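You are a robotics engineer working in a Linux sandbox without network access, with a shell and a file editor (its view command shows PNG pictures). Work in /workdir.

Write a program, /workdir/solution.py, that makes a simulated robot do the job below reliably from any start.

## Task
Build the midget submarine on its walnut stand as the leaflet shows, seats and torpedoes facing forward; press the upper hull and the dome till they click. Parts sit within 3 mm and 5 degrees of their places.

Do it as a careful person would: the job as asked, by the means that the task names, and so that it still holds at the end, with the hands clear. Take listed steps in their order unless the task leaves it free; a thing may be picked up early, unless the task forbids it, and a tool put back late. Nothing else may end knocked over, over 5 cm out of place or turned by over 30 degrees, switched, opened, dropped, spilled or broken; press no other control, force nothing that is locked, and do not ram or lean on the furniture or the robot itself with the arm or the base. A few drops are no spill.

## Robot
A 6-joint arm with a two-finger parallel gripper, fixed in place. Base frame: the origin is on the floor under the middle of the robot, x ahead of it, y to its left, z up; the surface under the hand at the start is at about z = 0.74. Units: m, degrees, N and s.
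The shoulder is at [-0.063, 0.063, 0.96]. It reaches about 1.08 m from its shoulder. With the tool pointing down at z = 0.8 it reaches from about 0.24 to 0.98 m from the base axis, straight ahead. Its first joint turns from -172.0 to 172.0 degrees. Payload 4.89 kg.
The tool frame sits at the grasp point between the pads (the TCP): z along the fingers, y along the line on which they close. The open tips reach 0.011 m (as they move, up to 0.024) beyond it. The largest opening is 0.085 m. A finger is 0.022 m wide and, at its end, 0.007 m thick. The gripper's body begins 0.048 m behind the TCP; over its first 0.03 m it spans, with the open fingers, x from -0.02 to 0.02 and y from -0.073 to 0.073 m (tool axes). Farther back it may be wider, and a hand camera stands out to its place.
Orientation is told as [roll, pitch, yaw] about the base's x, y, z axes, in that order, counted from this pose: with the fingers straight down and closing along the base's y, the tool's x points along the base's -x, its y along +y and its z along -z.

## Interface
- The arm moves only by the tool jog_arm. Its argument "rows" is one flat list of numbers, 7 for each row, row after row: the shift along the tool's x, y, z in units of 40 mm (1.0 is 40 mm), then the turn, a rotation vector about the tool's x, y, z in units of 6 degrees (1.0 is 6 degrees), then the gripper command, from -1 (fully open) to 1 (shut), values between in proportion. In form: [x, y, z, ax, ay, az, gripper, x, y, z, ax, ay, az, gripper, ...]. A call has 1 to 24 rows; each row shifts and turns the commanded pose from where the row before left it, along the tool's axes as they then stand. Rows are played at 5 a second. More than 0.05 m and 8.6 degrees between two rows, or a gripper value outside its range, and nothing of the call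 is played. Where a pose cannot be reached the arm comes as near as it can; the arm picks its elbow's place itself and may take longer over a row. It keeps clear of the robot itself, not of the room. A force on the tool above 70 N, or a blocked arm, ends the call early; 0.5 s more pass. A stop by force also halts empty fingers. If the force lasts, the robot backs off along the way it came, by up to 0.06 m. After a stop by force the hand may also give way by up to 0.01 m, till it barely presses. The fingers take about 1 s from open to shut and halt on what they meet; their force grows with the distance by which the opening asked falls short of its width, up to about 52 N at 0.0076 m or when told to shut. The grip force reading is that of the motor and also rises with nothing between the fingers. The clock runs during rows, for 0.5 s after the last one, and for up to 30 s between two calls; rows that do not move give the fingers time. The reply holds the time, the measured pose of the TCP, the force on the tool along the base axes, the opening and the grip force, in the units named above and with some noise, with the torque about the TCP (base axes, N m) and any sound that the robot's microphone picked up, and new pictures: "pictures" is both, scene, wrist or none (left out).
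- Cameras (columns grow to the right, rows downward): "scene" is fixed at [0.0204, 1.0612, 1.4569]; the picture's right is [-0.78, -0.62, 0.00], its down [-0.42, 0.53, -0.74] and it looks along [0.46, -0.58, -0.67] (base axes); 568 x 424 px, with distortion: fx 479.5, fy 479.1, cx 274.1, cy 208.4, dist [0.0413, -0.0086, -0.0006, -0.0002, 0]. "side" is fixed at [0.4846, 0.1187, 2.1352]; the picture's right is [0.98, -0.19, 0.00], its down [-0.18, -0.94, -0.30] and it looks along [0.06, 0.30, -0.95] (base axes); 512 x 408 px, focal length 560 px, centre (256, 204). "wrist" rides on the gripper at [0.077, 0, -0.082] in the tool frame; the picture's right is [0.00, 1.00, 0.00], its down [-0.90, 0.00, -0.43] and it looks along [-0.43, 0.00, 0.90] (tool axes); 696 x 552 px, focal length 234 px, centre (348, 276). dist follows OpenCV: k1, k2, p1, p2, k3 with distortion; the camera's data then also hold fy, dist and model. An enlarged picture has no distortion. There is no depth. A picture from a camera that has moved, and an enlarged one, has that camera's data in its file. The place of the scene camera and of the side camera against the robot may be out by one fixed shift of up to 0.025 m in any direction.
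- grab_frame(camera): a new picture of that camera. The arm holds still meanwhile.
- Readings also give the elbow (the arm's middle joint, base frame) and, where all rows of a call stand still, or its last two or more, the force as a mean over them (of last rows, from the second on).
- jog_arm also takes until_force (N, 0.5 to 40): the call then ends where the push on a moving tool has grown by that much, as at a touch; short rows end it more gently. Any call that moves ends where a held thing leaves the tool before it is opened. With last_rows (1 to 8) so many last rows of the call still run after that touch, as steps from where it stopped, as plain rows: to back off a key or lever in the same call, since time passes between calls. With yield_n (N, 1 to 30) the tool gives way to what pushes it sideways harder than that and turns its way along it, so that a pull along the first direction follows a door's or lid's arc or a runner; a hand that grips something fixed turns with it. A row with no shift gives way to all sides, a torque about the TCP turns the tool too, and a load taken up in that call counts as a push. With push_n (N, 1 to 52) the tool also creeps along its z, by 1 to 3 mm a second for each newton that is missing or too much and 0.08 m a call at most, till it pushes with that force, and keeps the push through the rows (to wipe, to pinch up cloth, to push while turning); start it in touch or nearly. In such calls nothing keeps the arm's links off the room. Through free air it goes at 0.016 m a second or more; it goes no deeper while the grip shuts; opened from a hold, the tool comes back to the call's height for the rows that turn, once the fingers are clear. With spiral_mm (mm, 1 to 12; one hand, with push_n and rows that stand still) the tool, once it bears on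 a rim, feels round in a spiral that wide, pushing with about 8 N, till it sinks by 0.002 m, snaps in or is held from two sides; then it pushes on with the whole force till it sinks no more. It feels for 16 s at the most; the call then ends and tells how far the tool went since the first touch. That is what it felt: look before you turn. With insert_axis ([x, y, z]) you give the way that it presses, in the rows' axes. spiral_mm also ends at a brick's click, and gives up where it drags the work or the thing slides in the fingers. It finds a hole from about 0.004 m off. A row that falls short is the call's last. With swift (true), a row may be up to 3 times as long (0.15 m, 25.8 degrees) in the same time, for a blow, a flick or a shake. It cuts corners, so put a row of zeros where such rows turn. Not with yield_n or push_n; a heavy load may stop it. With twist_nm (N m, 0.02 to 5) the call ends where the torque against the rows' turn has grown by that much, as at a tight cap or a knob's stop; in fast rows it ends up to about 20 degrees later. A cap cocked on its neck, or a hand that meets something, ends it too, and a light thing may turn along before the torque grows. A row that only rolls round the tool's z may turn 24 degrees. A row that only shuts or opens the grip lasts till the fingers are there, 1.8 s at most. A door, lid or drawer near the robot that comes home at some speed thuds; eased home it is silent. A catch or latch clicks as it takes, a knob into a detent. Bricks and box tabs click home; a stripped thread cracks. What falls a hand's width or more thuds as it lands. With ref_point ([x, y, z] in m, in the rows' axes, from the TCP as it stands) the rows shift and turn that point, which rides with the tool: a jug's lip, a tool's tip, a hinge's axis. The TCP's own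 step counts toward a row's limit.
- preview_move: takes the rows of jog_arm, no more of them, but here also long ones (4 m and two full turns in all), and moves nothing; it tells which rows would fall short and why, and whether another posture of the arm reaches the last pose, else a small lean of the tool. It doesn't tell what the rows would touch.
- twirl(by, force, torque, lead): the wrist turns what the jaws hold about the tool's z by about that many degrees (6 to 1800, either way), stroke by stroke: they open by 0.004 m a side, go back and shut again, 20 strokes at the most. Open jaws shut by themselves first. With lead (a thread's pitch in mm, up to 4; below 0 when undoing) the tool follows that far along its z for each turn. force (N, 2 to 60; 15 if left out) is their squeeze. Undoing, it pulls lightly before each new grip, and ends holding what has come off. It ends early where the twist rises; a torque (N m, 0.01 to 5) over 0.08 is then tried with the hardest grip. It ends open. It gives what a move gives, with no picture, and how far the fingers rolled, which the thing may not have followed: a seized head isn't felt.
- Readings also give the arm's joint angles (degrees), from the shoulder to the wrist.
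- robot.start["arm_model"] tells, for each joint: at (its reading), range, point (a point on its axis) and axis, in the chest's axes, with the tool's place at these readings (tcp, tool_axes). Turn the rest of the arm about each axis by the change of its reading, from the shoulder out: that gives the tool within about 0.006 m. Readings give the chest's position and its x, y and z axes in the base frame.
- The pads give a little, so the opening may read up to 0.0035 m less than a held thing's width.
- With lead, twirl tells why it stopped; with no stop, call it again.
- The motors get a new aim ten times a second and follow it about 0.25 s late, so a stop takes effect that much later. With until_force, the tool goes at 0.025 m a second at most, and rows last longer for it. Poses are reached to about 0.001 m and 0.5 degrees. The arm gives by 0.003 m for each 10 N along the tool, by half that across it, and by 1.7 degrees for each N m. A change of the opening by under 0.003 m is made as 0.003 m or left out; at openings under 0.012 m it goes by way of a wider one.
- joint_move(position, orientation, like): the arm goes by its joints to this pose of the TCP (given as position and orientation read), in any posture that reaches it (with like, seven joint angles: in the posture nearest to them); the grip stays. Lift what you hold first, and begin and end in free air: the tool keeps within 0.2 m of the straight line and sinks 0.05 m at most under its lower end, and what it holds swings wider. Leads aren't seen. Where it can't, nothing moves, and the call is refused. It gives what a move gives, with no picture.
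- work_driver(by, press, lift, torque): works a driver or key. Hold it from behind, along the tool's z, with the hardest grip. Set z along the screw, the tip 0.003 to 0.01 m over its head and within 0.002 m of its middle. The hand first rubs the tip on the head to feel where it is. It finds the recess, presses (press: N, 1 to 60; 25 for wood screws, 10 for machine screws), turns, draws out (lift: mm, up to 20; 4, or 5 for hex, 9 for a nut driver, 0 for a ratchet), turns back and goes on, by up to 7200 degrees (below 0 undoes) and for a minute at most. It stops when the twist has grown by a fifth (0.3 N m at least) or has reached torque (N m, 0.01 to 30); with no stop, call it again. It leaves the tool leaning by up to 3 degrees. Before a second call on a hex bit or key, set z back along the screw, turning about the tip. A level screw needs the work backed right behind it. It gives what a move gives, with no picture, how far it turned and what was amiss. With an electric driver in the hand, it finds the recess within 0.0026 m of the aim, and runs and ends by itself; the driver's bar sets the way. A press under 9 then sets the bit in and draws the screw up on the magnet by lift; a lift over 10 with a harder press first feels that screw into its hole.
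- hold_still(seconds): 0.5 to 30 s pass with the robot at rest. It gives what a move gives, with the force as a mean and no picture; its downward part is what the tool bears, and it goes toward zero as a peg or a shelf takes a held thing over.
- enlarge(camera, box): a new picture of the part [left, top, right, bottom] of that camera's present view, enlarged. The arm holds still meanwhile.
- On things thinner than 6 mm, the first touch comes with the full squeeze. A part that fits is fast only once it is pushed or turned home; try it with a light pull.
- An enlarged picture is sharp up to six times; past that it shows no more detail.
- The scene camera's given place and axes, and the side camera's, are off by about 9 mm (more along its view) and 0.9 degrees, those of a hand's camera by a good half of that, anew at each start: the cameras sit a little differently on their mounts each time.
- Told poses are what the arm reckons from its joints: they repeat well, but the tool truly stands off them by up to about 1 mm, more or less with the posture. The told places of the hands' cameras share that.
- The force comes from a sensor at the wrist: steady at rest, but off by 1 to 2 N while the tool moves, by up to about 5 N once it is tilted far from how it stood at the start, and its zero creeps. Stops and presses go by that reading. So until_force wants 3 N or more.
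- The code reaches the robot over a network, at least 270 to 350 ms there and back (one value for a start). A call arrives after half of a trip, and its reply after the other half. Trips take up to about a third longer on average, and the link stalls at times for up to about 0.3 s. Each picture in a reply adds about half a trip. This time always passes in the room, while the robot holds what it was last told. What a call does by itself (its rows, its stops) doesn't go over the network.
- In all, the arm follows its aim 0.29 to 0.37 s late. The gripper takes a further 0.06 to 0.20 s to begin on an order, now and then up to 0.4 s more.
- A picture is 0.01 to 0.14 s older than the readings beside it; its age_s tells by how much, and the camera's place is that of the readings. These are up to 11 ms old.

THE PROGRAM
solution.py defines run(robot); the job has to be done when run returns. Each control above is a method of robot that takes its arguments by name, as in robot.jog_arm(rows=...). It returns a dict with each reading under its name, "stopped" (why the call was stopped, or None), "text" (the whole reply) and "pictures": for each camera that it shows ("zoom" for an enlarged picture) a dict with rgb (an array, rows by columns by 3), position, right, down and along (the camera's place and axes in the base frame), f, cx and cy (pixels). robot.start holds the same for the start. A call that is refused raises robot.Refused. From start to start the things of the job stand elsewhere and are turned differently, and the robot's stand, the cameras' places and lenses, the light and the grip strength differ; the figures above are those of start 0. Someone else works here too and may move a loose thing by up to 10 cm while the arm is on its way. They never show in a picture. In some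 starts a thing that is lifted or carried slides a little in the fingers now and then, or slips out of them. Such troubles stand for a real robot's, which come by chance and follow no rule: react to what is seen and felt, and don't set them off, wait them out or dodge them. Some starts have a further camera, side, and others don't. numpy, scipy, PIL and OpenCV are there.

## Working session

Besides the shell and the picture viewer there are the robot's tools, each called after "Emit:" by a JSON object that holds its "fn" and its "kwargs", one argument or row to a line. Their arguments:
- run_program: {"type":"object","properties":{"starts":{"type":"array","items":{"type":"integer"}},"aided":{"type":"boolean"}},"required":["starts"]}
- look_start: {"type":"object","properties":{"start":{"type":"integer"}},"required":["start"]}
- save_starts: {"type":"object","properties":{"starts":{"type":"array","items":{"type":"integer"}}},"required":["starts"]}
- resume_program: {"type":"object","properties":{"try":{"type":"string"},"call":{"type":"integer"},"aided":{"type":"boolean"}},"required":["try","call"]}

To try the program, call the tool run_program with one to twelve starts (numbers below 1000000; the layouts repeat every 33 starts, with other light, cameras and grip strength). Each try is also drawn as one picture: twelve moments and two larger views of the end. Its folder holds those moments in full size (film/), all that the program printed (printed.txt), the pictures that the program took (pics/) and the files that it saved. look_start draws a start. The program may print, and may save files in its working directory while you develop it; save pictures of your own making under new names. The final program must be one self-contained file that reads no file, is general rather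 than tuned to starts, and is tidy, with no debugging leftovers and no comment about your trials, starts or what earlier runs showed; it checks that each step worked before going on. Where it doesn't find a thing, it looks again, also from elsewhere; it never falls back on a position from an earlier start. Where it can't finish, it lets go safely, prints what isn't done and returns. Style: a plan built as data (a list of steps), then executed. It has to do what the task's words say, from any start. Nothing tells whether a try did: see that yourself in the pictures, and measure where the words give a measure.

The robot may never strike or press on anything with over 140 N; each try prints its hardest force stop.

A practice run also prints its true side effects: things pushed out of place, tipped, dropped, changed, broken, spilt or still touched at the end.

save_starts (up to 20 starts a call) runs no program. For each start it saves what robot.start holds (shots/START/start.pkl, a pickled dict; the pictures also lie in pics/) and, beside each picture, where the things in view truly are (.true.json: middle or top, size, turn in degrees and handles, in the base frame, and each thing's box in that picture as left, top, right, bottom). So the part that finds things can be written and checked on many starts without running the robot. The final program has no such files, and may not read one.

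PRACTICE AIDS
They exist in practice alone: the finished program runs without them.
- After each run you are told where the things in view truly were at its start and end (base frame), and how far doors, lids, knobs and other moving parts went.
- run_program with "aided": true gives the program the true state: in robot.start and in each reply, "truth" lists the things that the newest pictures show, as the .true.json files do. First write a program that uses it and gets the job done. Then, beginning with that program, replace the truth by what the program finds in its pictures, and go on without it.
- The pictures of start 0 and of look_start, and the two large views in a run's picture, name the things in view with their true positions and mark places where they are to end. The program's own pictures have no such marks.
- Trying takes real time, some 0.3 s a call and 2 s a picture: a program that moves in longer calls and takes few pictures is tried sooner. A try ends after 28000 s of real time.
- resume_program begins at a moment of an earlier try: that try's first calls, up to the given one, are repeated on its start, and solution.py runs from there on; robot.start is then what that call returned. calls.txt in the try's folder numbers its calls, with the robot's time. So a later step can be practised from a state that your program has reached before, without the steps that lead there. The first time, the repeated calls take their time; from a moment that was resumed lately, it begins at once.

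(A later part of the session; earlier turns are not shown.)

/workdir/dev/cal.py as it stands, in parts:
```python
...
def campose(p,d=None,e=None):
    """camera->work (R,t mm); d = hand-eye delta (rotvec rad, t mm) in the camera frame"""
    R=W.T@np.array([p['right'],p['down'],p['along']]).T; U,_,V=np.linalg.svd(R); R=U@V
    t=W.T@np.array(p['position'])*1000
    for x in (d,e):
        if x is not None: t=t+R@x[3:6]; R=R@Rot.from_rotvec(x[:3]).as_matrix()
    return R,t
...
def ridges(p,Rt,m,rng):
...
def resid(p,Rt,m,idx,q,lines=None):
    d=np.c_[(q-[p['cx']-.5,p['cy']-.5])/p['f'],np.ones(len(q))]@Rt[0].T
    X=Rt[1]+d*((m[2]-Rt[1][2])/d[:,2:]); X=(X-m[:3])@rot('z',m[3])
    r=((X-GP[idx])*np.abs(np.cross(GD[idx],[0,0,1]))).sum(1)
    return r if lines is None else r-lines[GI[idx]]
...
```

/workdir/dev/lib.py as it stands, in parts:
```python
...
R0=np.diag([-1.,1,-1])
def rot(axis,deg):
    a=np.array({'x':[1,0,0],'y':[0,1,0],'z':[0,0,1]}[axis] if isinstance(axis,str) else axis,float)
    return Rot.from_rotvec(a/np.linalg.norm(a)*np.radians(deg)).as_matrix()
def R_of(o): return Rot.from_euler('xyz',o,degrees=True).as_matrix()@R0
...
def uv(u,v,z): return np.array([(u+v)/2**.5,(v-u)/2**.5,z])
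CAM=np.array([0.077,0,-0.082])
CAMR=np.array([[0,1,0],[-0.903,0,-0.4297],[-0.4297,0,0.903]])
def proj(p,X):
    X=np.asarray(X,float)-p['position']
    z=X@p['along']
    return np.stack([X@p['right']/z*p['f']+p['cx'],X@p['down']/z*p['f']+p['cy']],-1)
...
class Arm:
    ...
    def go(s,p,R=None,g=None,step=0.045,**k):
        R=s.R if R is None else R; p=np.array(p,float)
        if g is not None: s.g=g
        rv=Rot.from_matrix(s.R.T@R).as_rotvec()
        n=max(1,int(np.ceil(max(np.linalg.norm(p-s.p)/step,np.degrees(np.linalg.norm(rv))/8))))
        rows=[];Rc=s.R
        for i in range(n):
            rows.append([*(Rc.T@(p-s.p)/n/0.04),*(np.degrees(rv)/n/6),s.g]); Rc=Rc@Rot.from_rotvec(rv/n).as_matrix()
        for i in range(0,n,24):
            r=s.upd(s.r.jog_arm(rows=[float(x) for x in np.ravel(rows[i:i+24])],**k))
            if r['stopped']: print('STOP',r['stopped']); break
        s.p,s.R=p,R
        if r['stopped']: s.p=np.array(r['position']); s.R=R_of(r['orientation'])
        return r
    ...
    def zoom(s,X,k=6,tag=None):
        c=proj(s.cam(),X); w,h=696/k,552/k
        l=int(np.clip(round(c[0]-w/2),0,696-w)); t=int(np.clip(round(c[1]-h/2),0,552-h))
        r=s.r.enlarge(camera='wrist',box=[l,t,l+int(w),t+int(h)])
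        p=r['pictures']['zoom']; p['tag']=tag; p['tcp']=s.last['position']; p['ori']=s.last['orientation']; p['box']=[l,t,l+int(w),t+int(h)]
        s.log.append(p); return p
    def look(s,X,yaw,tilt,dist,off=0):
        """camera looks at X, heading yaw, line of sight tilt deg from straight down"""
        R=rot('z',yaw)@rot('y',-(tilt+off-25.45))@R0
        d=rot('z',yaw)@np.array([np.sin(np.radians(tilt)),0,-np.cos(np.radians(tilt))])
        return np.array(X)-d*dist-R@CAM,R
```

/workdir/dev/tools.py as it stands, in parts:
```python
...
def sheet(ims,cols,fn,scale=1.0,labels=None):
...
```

View /tmp/a.png

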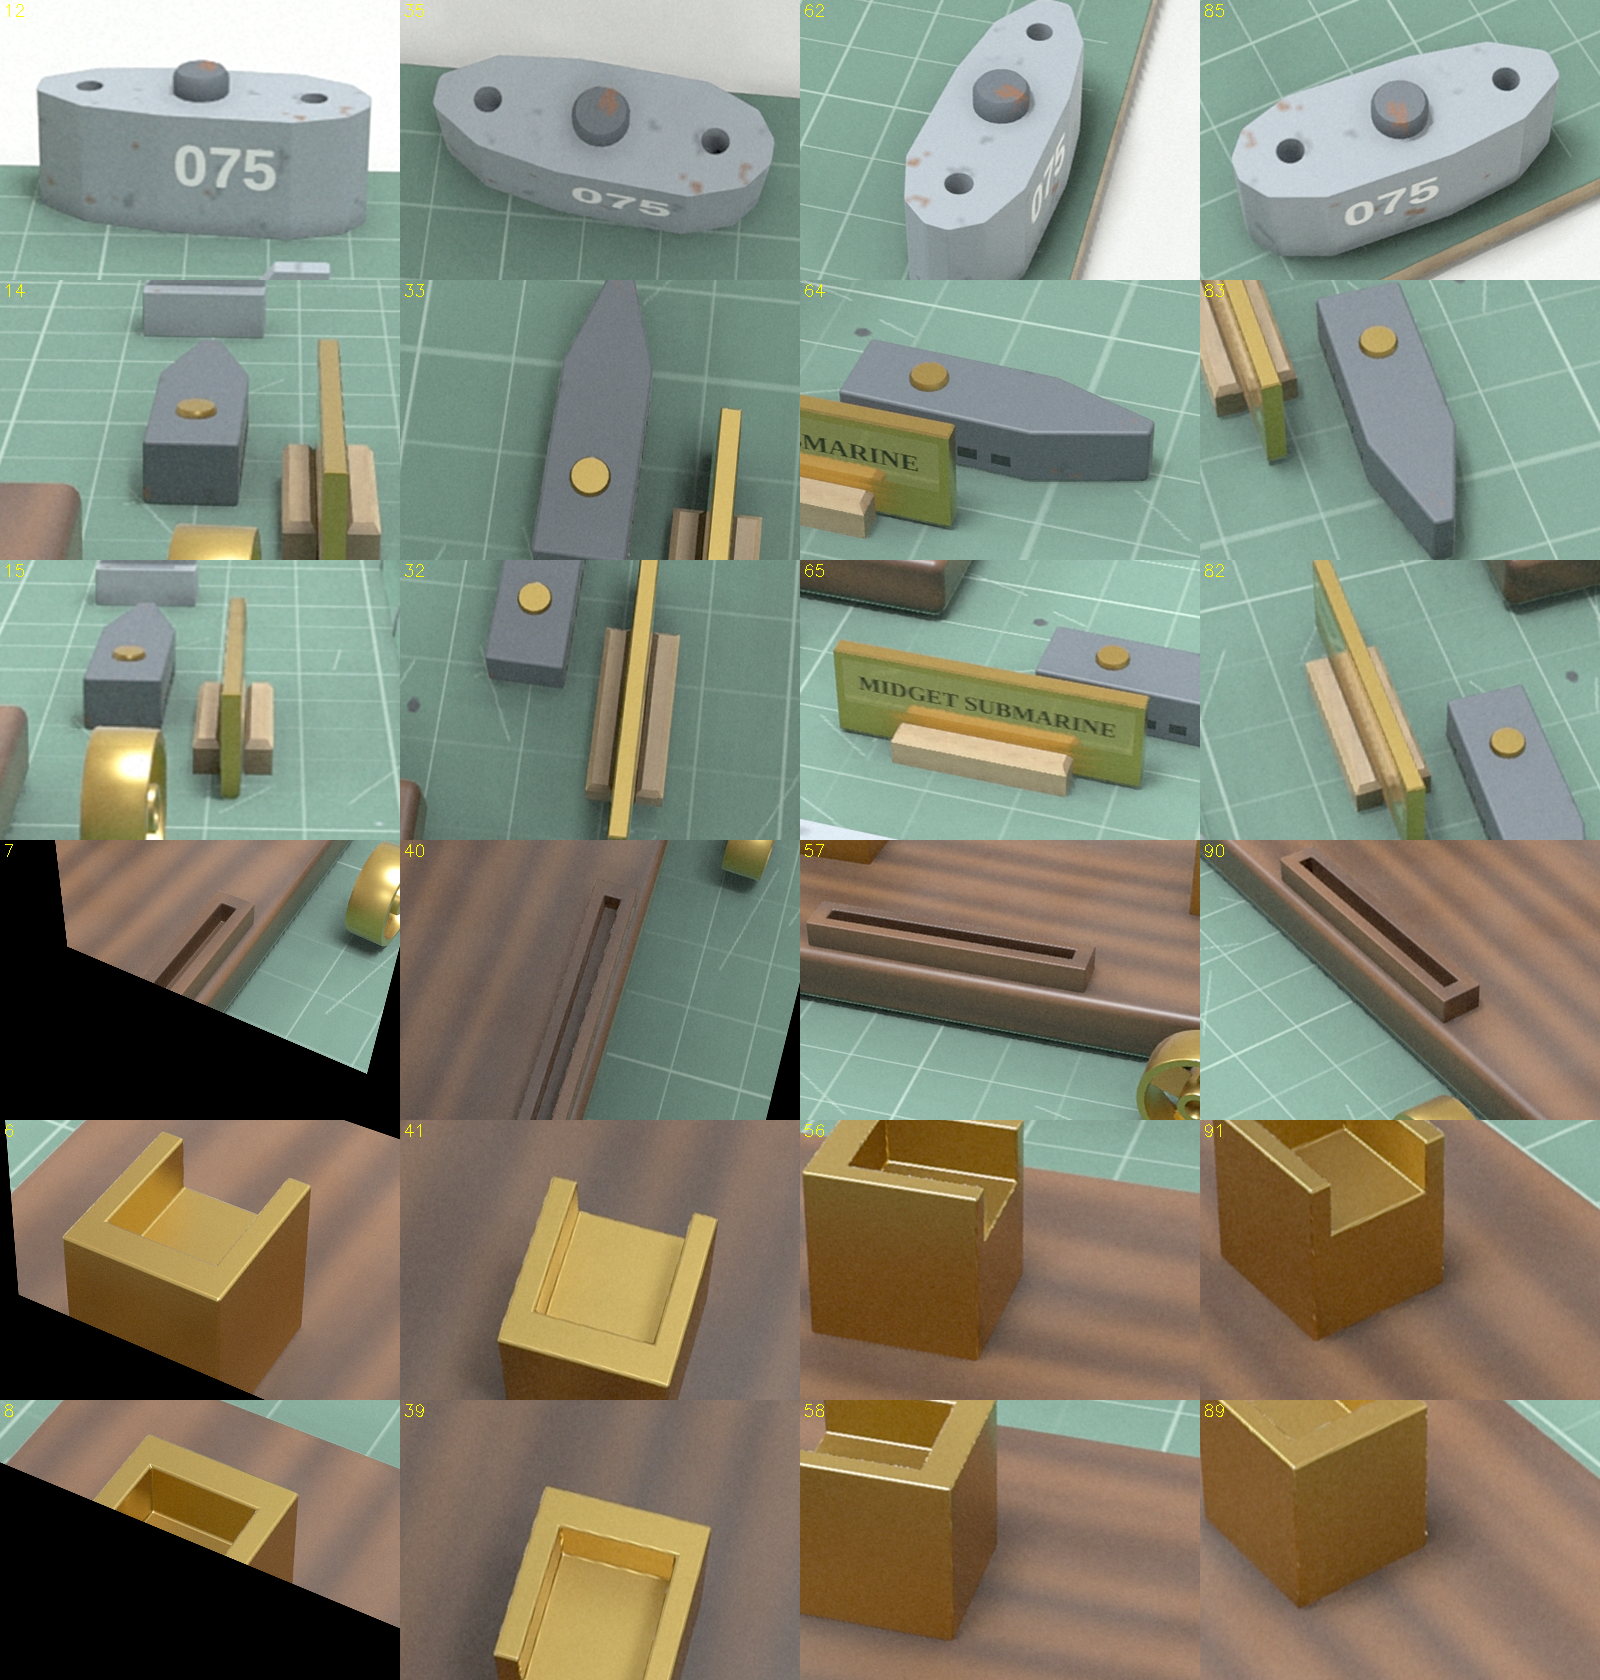

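View /tmp/b.png

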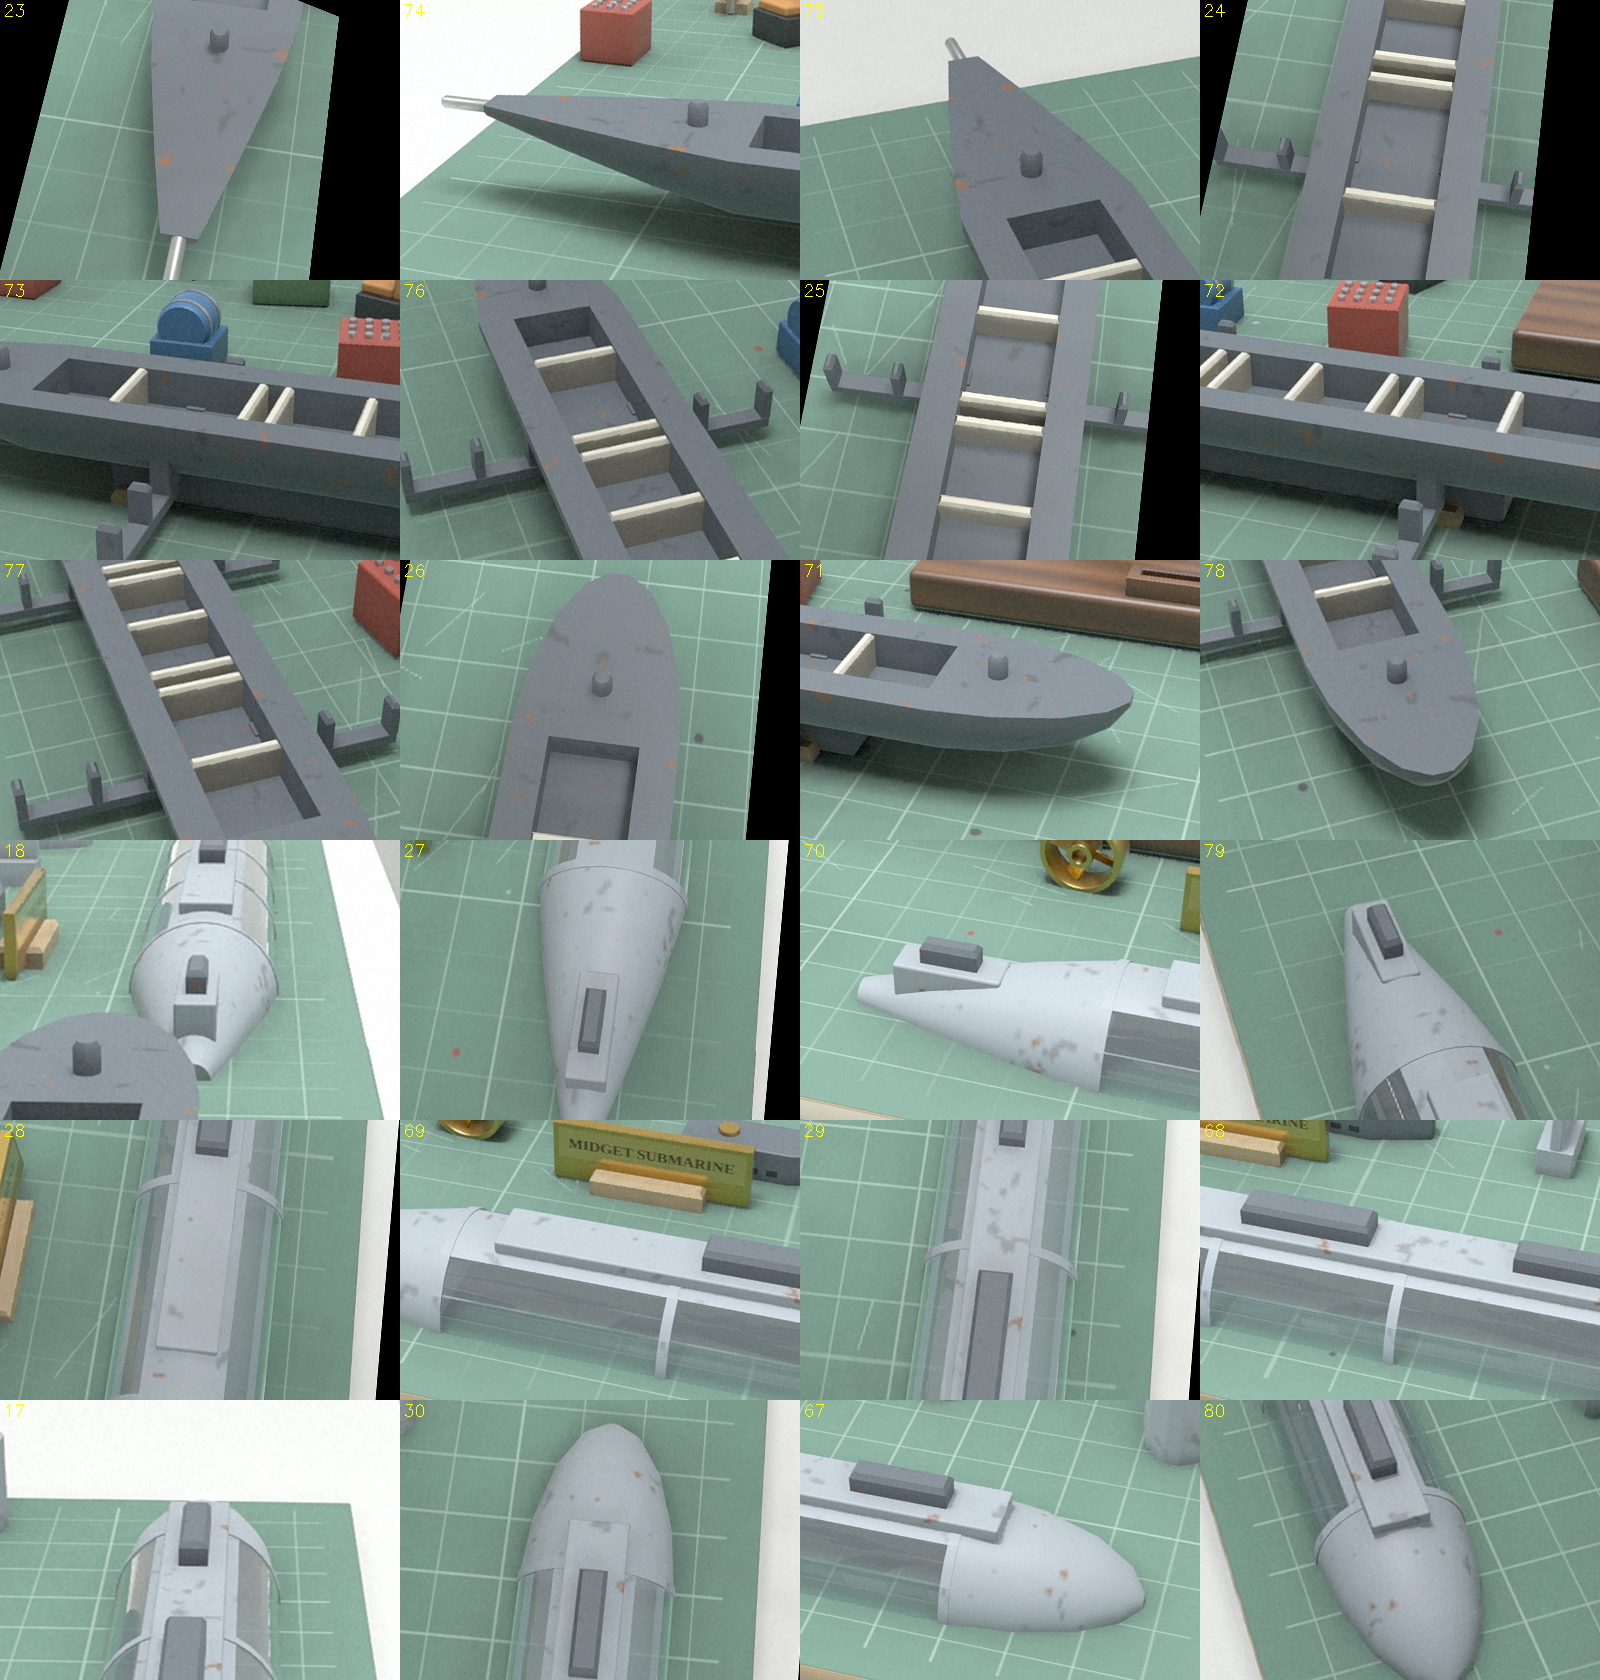

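```bash
cd /workdir
python3 - <<'E'
import re
s=open('/workdir/dev/lib.py').read()
s=s.replace("        if r['stopped']: s.p=np.array(r['position']); s.R=R_of(r['orientation'])","        if r['stopped'] or np.linalg.norm(p-r['position'])>.006 or Rot.from_matrix(R.T@R_of(r['orientation'])).magnitude()>.03:\n            print('RESYNC',p,r['text']); s.p=np.array(r['position']); s.R=R_of(r['orientation'])")
open('/workdir/dev/lib.py','w').write(s)
E
cat > solution.py <<'E'
import sys; sys.path.insert(0,'/workdir/dev')
from lib import *
import lib
lib.CAM[:]=lib.CAM+CAMR.T@np.array([-4.79,-5.24,-1.85])/1000
def M(u,v,z): return uv((u+60.5)/1e3,(v+776.6)/1e3,0.7507+z/1e3)
def run(robot):
    a=Arm(robot)
    a.go([*a.p[:2],1.0])
    def view(n,X,yaw,tilt,d,k,off=10):
        X=M(*X); a.go(*a.look(X,yaw,tilt,d,off=off if tilt else 25.45)); a.go(a.p); a.zoom(X,k,n)
    for u in (-320,-230,-140,-60): view('lotop',(u,-111,33),45,0,.16,4.5)
    for u in (70,150,230,310): view('uptop',(u,-130,25),45,0,.16,4.5)
    for n,X in [('platetop',(150,-57,20)),('towertop',(355,-22,30)),('peritop',(318,77,10)),('chock',(280,140,0)),('pb',(70,50,40)),('slot',(-2,-15,20)),('pa',(-48,50,40)),
        ('torptop',(-60,150,15)),('torptop',(-160,150,15)),('bulktop',(-254,150,20))]: view(n,X,45,0,.16,4.5)
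    view('stand',(0,40,20),45,0,.25,2.4)
    view('stand',(0,40,20),45,45,.25,2.4)
    for n,X in [('torp',(-160,150,15)),('torp',(-60,150,15)),('pa',(-48,50,30)),('pb',(70,50,30)),('peri',(318,77,30))]: view(n,X,45,65,.2,4.5)
    view('x',(310,-130,15),45,60,.3,4.5)
    for u in (310,230,150,70): view('upside',(u,-130,15),45,82,.24,6,0)
    for u in (-60,-140,-230,-320): view('loside',(u,-111,20),45,84,.24,6,0)
    view('x',(-140,-111,20),45,60,.25,6)
    view('loend',(-130,-111,20),110,68,.25,4.5)
    view('loend',(-130,-111,20),135,70,.25,4.5)
    # gripper
    a.go(M(-200,0,200),rot('z',45)@R0)
    sc=robot.start['pictures']['scene']
    for yaw,pit,g in [(-45,0,-1),(-45,0,.4),(-45,0,1),(45,0,1),(45,0,-1),(0,0,-1),(45,-45,-1),(45,-45,.4),(135,45,.4)]:
        a.go(M(-200,0,200),rot('z',yaw)@rot('y',pit)@R0,g); a.go(a.p); a.go(a.p); a.go(a.p)
        for dz,w in((0,120),(-.06,220)):
            c=proj(sc,a.p+a.R@[0,0,dz-.02]); r=robot.enlarge(camera='scene',box=[int(c[0]-w/2),int(c[1]-w*.375),int(c[0]+w/2),int(c[1]+w*.375)])
            p=r['pictures']['zoom']; p.update(tag='grip',tcp=a.last['position'],ori=a.last['orientation'],open=a.last['opening']); a.log.append(p)
        print(g,a.last['opening'],a.last['finger_force'])
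        p=a.zoom(a.p+a.R@[0,0,.01],2.4,'fingers'); p['open']=a.last['opening']
    for b in ([0,0,568,424],):
        p=robot.enlarge(camera='scene',box=b)['pictures']['zoom']; p['tag']='scene'; a.log.append(p)
    pickle.dump(a.log,open('log.pkl','wb'))
E
```

```text
(no output)
```

Emit:
{"fn": "run_program", "kwargs": {
  "starts": [9]
}}

```text
start 9: the program ran to its end; ended at 199 s after 177 calls; force stops 0; side effects: none; picture: runs/007_start9/film.png
truly, at the start (base frame, m): lower hull middle [0.376, 0.564, 0.77], turned -45.0 degrees; blue electric motor middle [0.4, 0.676, 0.764], turned -134.0 degrees; green diesel engine middle [0.479, 0.726, 0.764], turned 146.0 degrees; cream bulkhead middle [0.518, 0.793, 0.766], turned -45.0 degrees; crew seat middle [0.5, 0.678, 0.764], turned 112.0 degrees; red battery bank middle [0.449, 0.62, 0.762], turned 144.0 degrees; cream bulkhead middle [0.468, 0.843, 0.766], turned -45.0 degrees; crew seat middle [0.458, 0.783, 0.764], turned -176.0 degrees; red battery bank middle [0.371, 0.795, 0.762], turned 43.0 degrees; conning tower middle [0.827, 0.239, 0.769], turned -141.0 degrees; silver periscope middle [0.85, 0.355, 0.785], turned -45.0 degrees; black air mast middle [0.791, 0.436, 0.772], turned 35.0 degrees; bow casing middle [0.696, 0.346, 0.756], turned -47.0 degrees; tail fin middle [0.752, 0.293, 0.767], turned 44.0 degrees; ring propeller middle [0.613, 0.421, 0.764], turned 41.0 degrees; red-nosed torpedo middle [0.619, 0.692, 0.765], turned -45.0 degrees
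truly, at the end (base frame, m): lower hull middle [0.376, 0.564, 0.77], turned -45.0 degrees; blue electric motor middle [0.4, 0.676, 0.764], turned -134.0 degrees; green diesel engine middle [0.479, 0.726, 0.764], turned 146.0 degrees; cream bulkhead middle [0.518, 0.793, 0.766], turned -45.0 degrees; crew seat middle [0.5, 0.678, 0.764], turned 112.0 degrees; red battery bank middle [0.449, 0.62, 0.762], turned 144.0 degrees; cream bulkhead middle [0.468, 0.843, 0.766], turned -45.0 degrees; crew seat middle [0.458, 0.783, 0.764], turned -176.0 degrees; red battery bank middle [0.371, 0.795, 0.762], turned 43.0 degrees; conning tower middle [0.827, 0.239, 0.769], turned -141.0 degrees; silver periscope middle [0.85, 0.355, 0.785], turned -45.0 degrees; black air mast middle [0.791, 0.436, 0.772], turned 35.0 degrees; bow casing middle [0.696, 0.346, 0.756], turned -47.0 degrees; tail fin middle [0.752, 0.293, 0.767], turned 44.0 degrees; ring propeller middle [0.613, 0.421, 0.764], turned 41.0 degrees; red-nosed torpedo middle [0.619, 0.692, 0.765], turned -45.0 degrees
0642 0.82928108] time_s: 41.9
position: [0.9057, 0.3574, 0.8468]
orientation: [-0.2, -0.3, 45.0]
wrist_force: [-0.4, 0.0, 0.1]
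moment: [0.0, -0.05, 0.03]
opening: 0.0851
finger_force: 0.0
joint angles: [14.5, 80.4, 0.0, 1.1, 81.9, 90.0, -30.5]
elbow: [0.4637, 0.112, 1.0309]
out of reach, approached as far as the arm can: row 1 (row 1: joint 3 at its end (1 is at the shoulder); short by 0.038 m and 0.0 degrees)
joints allow a turn about the tool's z of: [200.0, -140.0]
chest position: [0.0001, -0.0, 0.9598]
chest axes: [[1.0, 0.0, 0.0], [0.0, 1.0, 0.0], [0.0, 0.0, 1.0]]
RESYNC [0.71052682 0.7165938  0.84428108] time_s: 54.8
position: [0.678, 0.6755, 0.8568]
orientation: [0.1, -0.1, 44.9]
wrist_force: [-0.3, 0.6, -0.3]
moment: [-0.08, -0.03, 0.01]
opening: 0.0851
finger_force: 0.0
joint angles: [39.1, 78.9, 0.0, 2.7, 81.8, 89.9, -5.8]
elbow: [0.3789, 0.2689, 1.0418]
out of reach, approached as far as the arm can: row 2 (row 2: joint 3 at its end (1 is at the shoulder); short by 0.02 m and 0.0 degrees)
joints allow a turn about the tool's z of: [180.0, -160.0]
chest position: [0.0001, -0.0, 0.9598]
chest axes: [[1.0, 0.0, 0.0], [0.0, 1.0, 0.0], [0.0, 0.0, 1.0]]
RESYNC [0.63981614 0.78730447 0.84428108] time_s: 57.6
position: [0.6752, 0.6793, 0.8566]
orientation: [0.1, -0.3, 44.9]
wrist_force: [-0.6, 0.6, 0.2]
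moment: [-0.08, -0.06, 0.02]
opening: 0.0851
finger_force: 0.0
joint angles: [39.4, 79.7, 0.0, 1.1, 81.2, 89.9, -5.5]
elbow: [0.379, 0.2709, 1.036]
out of reach, approached as far as the arm can: row 1 (row 1: joint 3 at its end (1 is at the shoulder); short by 0.035 m and 0.0 degrees)
joints allow a turn about the tool's z of: [180.0, -160.0]
chest position: [0.0001, -0.0, 0.9598]
chest axes: [[1.0, 0.0, 0.0], [0.0, 1.0, 0.0], [0.0, 0.0, 1.0]]
RESYNC [0.5733481  0.85377251 0.84928108] time_s: 60.3
position: [0.6692, 0.6865, 0.8555]
orientation: [0.2, -0.6, 44.9]
wrist_force: [-0.2, 0.2, 0.1]
moment: [-0.03, 0.01, 0.02]
opening: 0.0851
finger_force: 0.1
joint angles: [39.9, 79.1, 0.0, 2.6, 82.4, 89.7, -4.9]
elbow: [0.376, 0.2731, 1.0401]
out of reach, approached as far as the arm can: row 1 (row 1: joint 3 at its end (1 is at the shoulder); short by 0.031 m and 0.0 degrees)
joints allow a turn about the tool's z of: [180.0, -170.0]
chest position: [0.0001, -0.0, 0.9598]
chest axes: [[1.0, 0.0, 0.0], [0.0, 1.0, 0.0], [0.0, 0.0, 1.0]]
-1 0.0851 0.1
0.4 0.0259 0.0
1 0.0 33.1
1 0.0 33.7
-1 0.0851 0.0
-1 0.0851 0.0
-1 0.0848 0.0
0.4 0.0253 0.0
0.4 0.0253 0.0
```

```bash
cd /workdir; sed -i "s/print('RESYNC',p,r\['text'\]);/print('RESYNC',p.round(3),r['position']);/" dev/lib.py; cat >> dev/cal.py <<'E'
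LINES=np.array([0.,0.18,0.23,0.28,0.31,0.,-0.48,-0.45,-0.35,0.18,-0.17,-0.07,-0.12,-0.05,-0.01,-0.05,-0.03,-0.01,0.,0.04,0.06,0.1,0.17,0.25,0.25,-0.42,-0.35,-0.29,-0.23,0.17,-0.17,-0.05,-0.15,-0.12,-0.05,-0.01,0.04,0.07,0.,0.06,0.06,0.03,-0.18,0.01,0.02,0.03,0.06,-0.14,0.05,0.04,0.04,0.07,-0.13,0.05,0.05,0.07])
D9=np.r_[np.radians([-0.585,-0.203,-0.012]),-4.79,-5.24,-1.85]; M9=np.array([60.5,776.58,750.75,-0.01])
def views(L,d,m):
    V=[]
    for p in L:
        R,t=campose(p,d); a=ridges(p,(R,t),m,1.5)
        o=least_squares(lambda e:np.r_[resid(p,(R,t+e),m,*a,LINES),e*.5],np.zeros(3),loss='cauchy',f_scale=.15)
        Rm=rot('z',m[3])
        V.append(dict(rgb=p['rgb'],R=Rm.T@R,t=Rm.T@(t+o.x-m[:3]),f=p['f'],c=np.array([p['cx']-.5,p['cy']-.5]),tag=p['tag']))
    return V
E
python3 - <<'E'
import sys; sys.path.insert(0,'/workdir/dev')
from cal import *
L=pickle.load(open('/workdir/runs/007_start9/log.pkl','rb'))
V=pickle.load(open('/workdir/dev/views9.pkl','rb'))[:98]
V+=views([p for p in L if p['tag'] not in('grip','fingers','scene')],D9,M9)
L5=pickle.load(open('/workdir/runs/005_start9/log.pkl','rb'))
V+=views([p for p in L5 if p['tag']=='top'],D9,M9)
pickle.dump(V,open('/workdir/dev/views9.pkl','wb'))
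print([(i,v['tag']) for i,v in enumerate(V) if i>=98])
g=lambda im:(255*(im[::-1,::-1]/255.)**.6).astype('u1')
k=[i for i,v in enumerate(V) if v['tag'] in('loside','upside','loend','torp')]
sheet([g(V[i]['rgb'])[80:-80] for i in k],3,'/tmp/a.png',.8,k)
sheet([(255*(p['rgb']/255.)**.5).astype('u1') for p in L if p['tag']=='grip'][1:12:2]+[(255*(p['rgb']/255.)**.5).astype('u1') for p in L if p['tag']=='grip'][0:6:2],3,'/tmp/b.png',.9)
E
```

```text
[(98, 'lotop'), (99, 'lotop'), (100, 'lotop'), (101, 'lotop'), (102, 'uptop'), (103, 'uptop'), (104, 'uptop'), (105, 'uptop'), (106, 'platetop'), (107, 'towertop'), (108, 'peritop'), (109, 'chock'), (110, 'pb'), (111, 'slot'), (112, 'pa'), (113, 'torptop'), (114, 'torptop'), (115, 'bulktop'), (116, 'stand'), (117, 'stand'), (118, 'torp'), (119, 'torp'), (120, 'pa'), (121, 'pb'), (122, 'peri'), (123, 'x'), (124, 'upside'), (125, 'upside'), (126, 'upside'), (127, 'upside'), (128, 'loside'), (129, 'loside'), (130, 'loside'), (131, 'loside'), (132, 'x'), (133, 'loend'), (134, 'loend'), (135, 'top'), (136, 'top'), (137, 'top'), (138, 'top'), (139, 'top'), (140, 'top'), (141, 'top'), (142, 'top'), (143, 'top'), (144, 'top'), (145, 'top'), (146, 'top'), (147, 'top'), (148, 'top'), (149, 'top'), (150, 'top'), (151, 'top'), (152, 'top'), (153, 'top'), (154, 'top'), (155, 'top')]
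```

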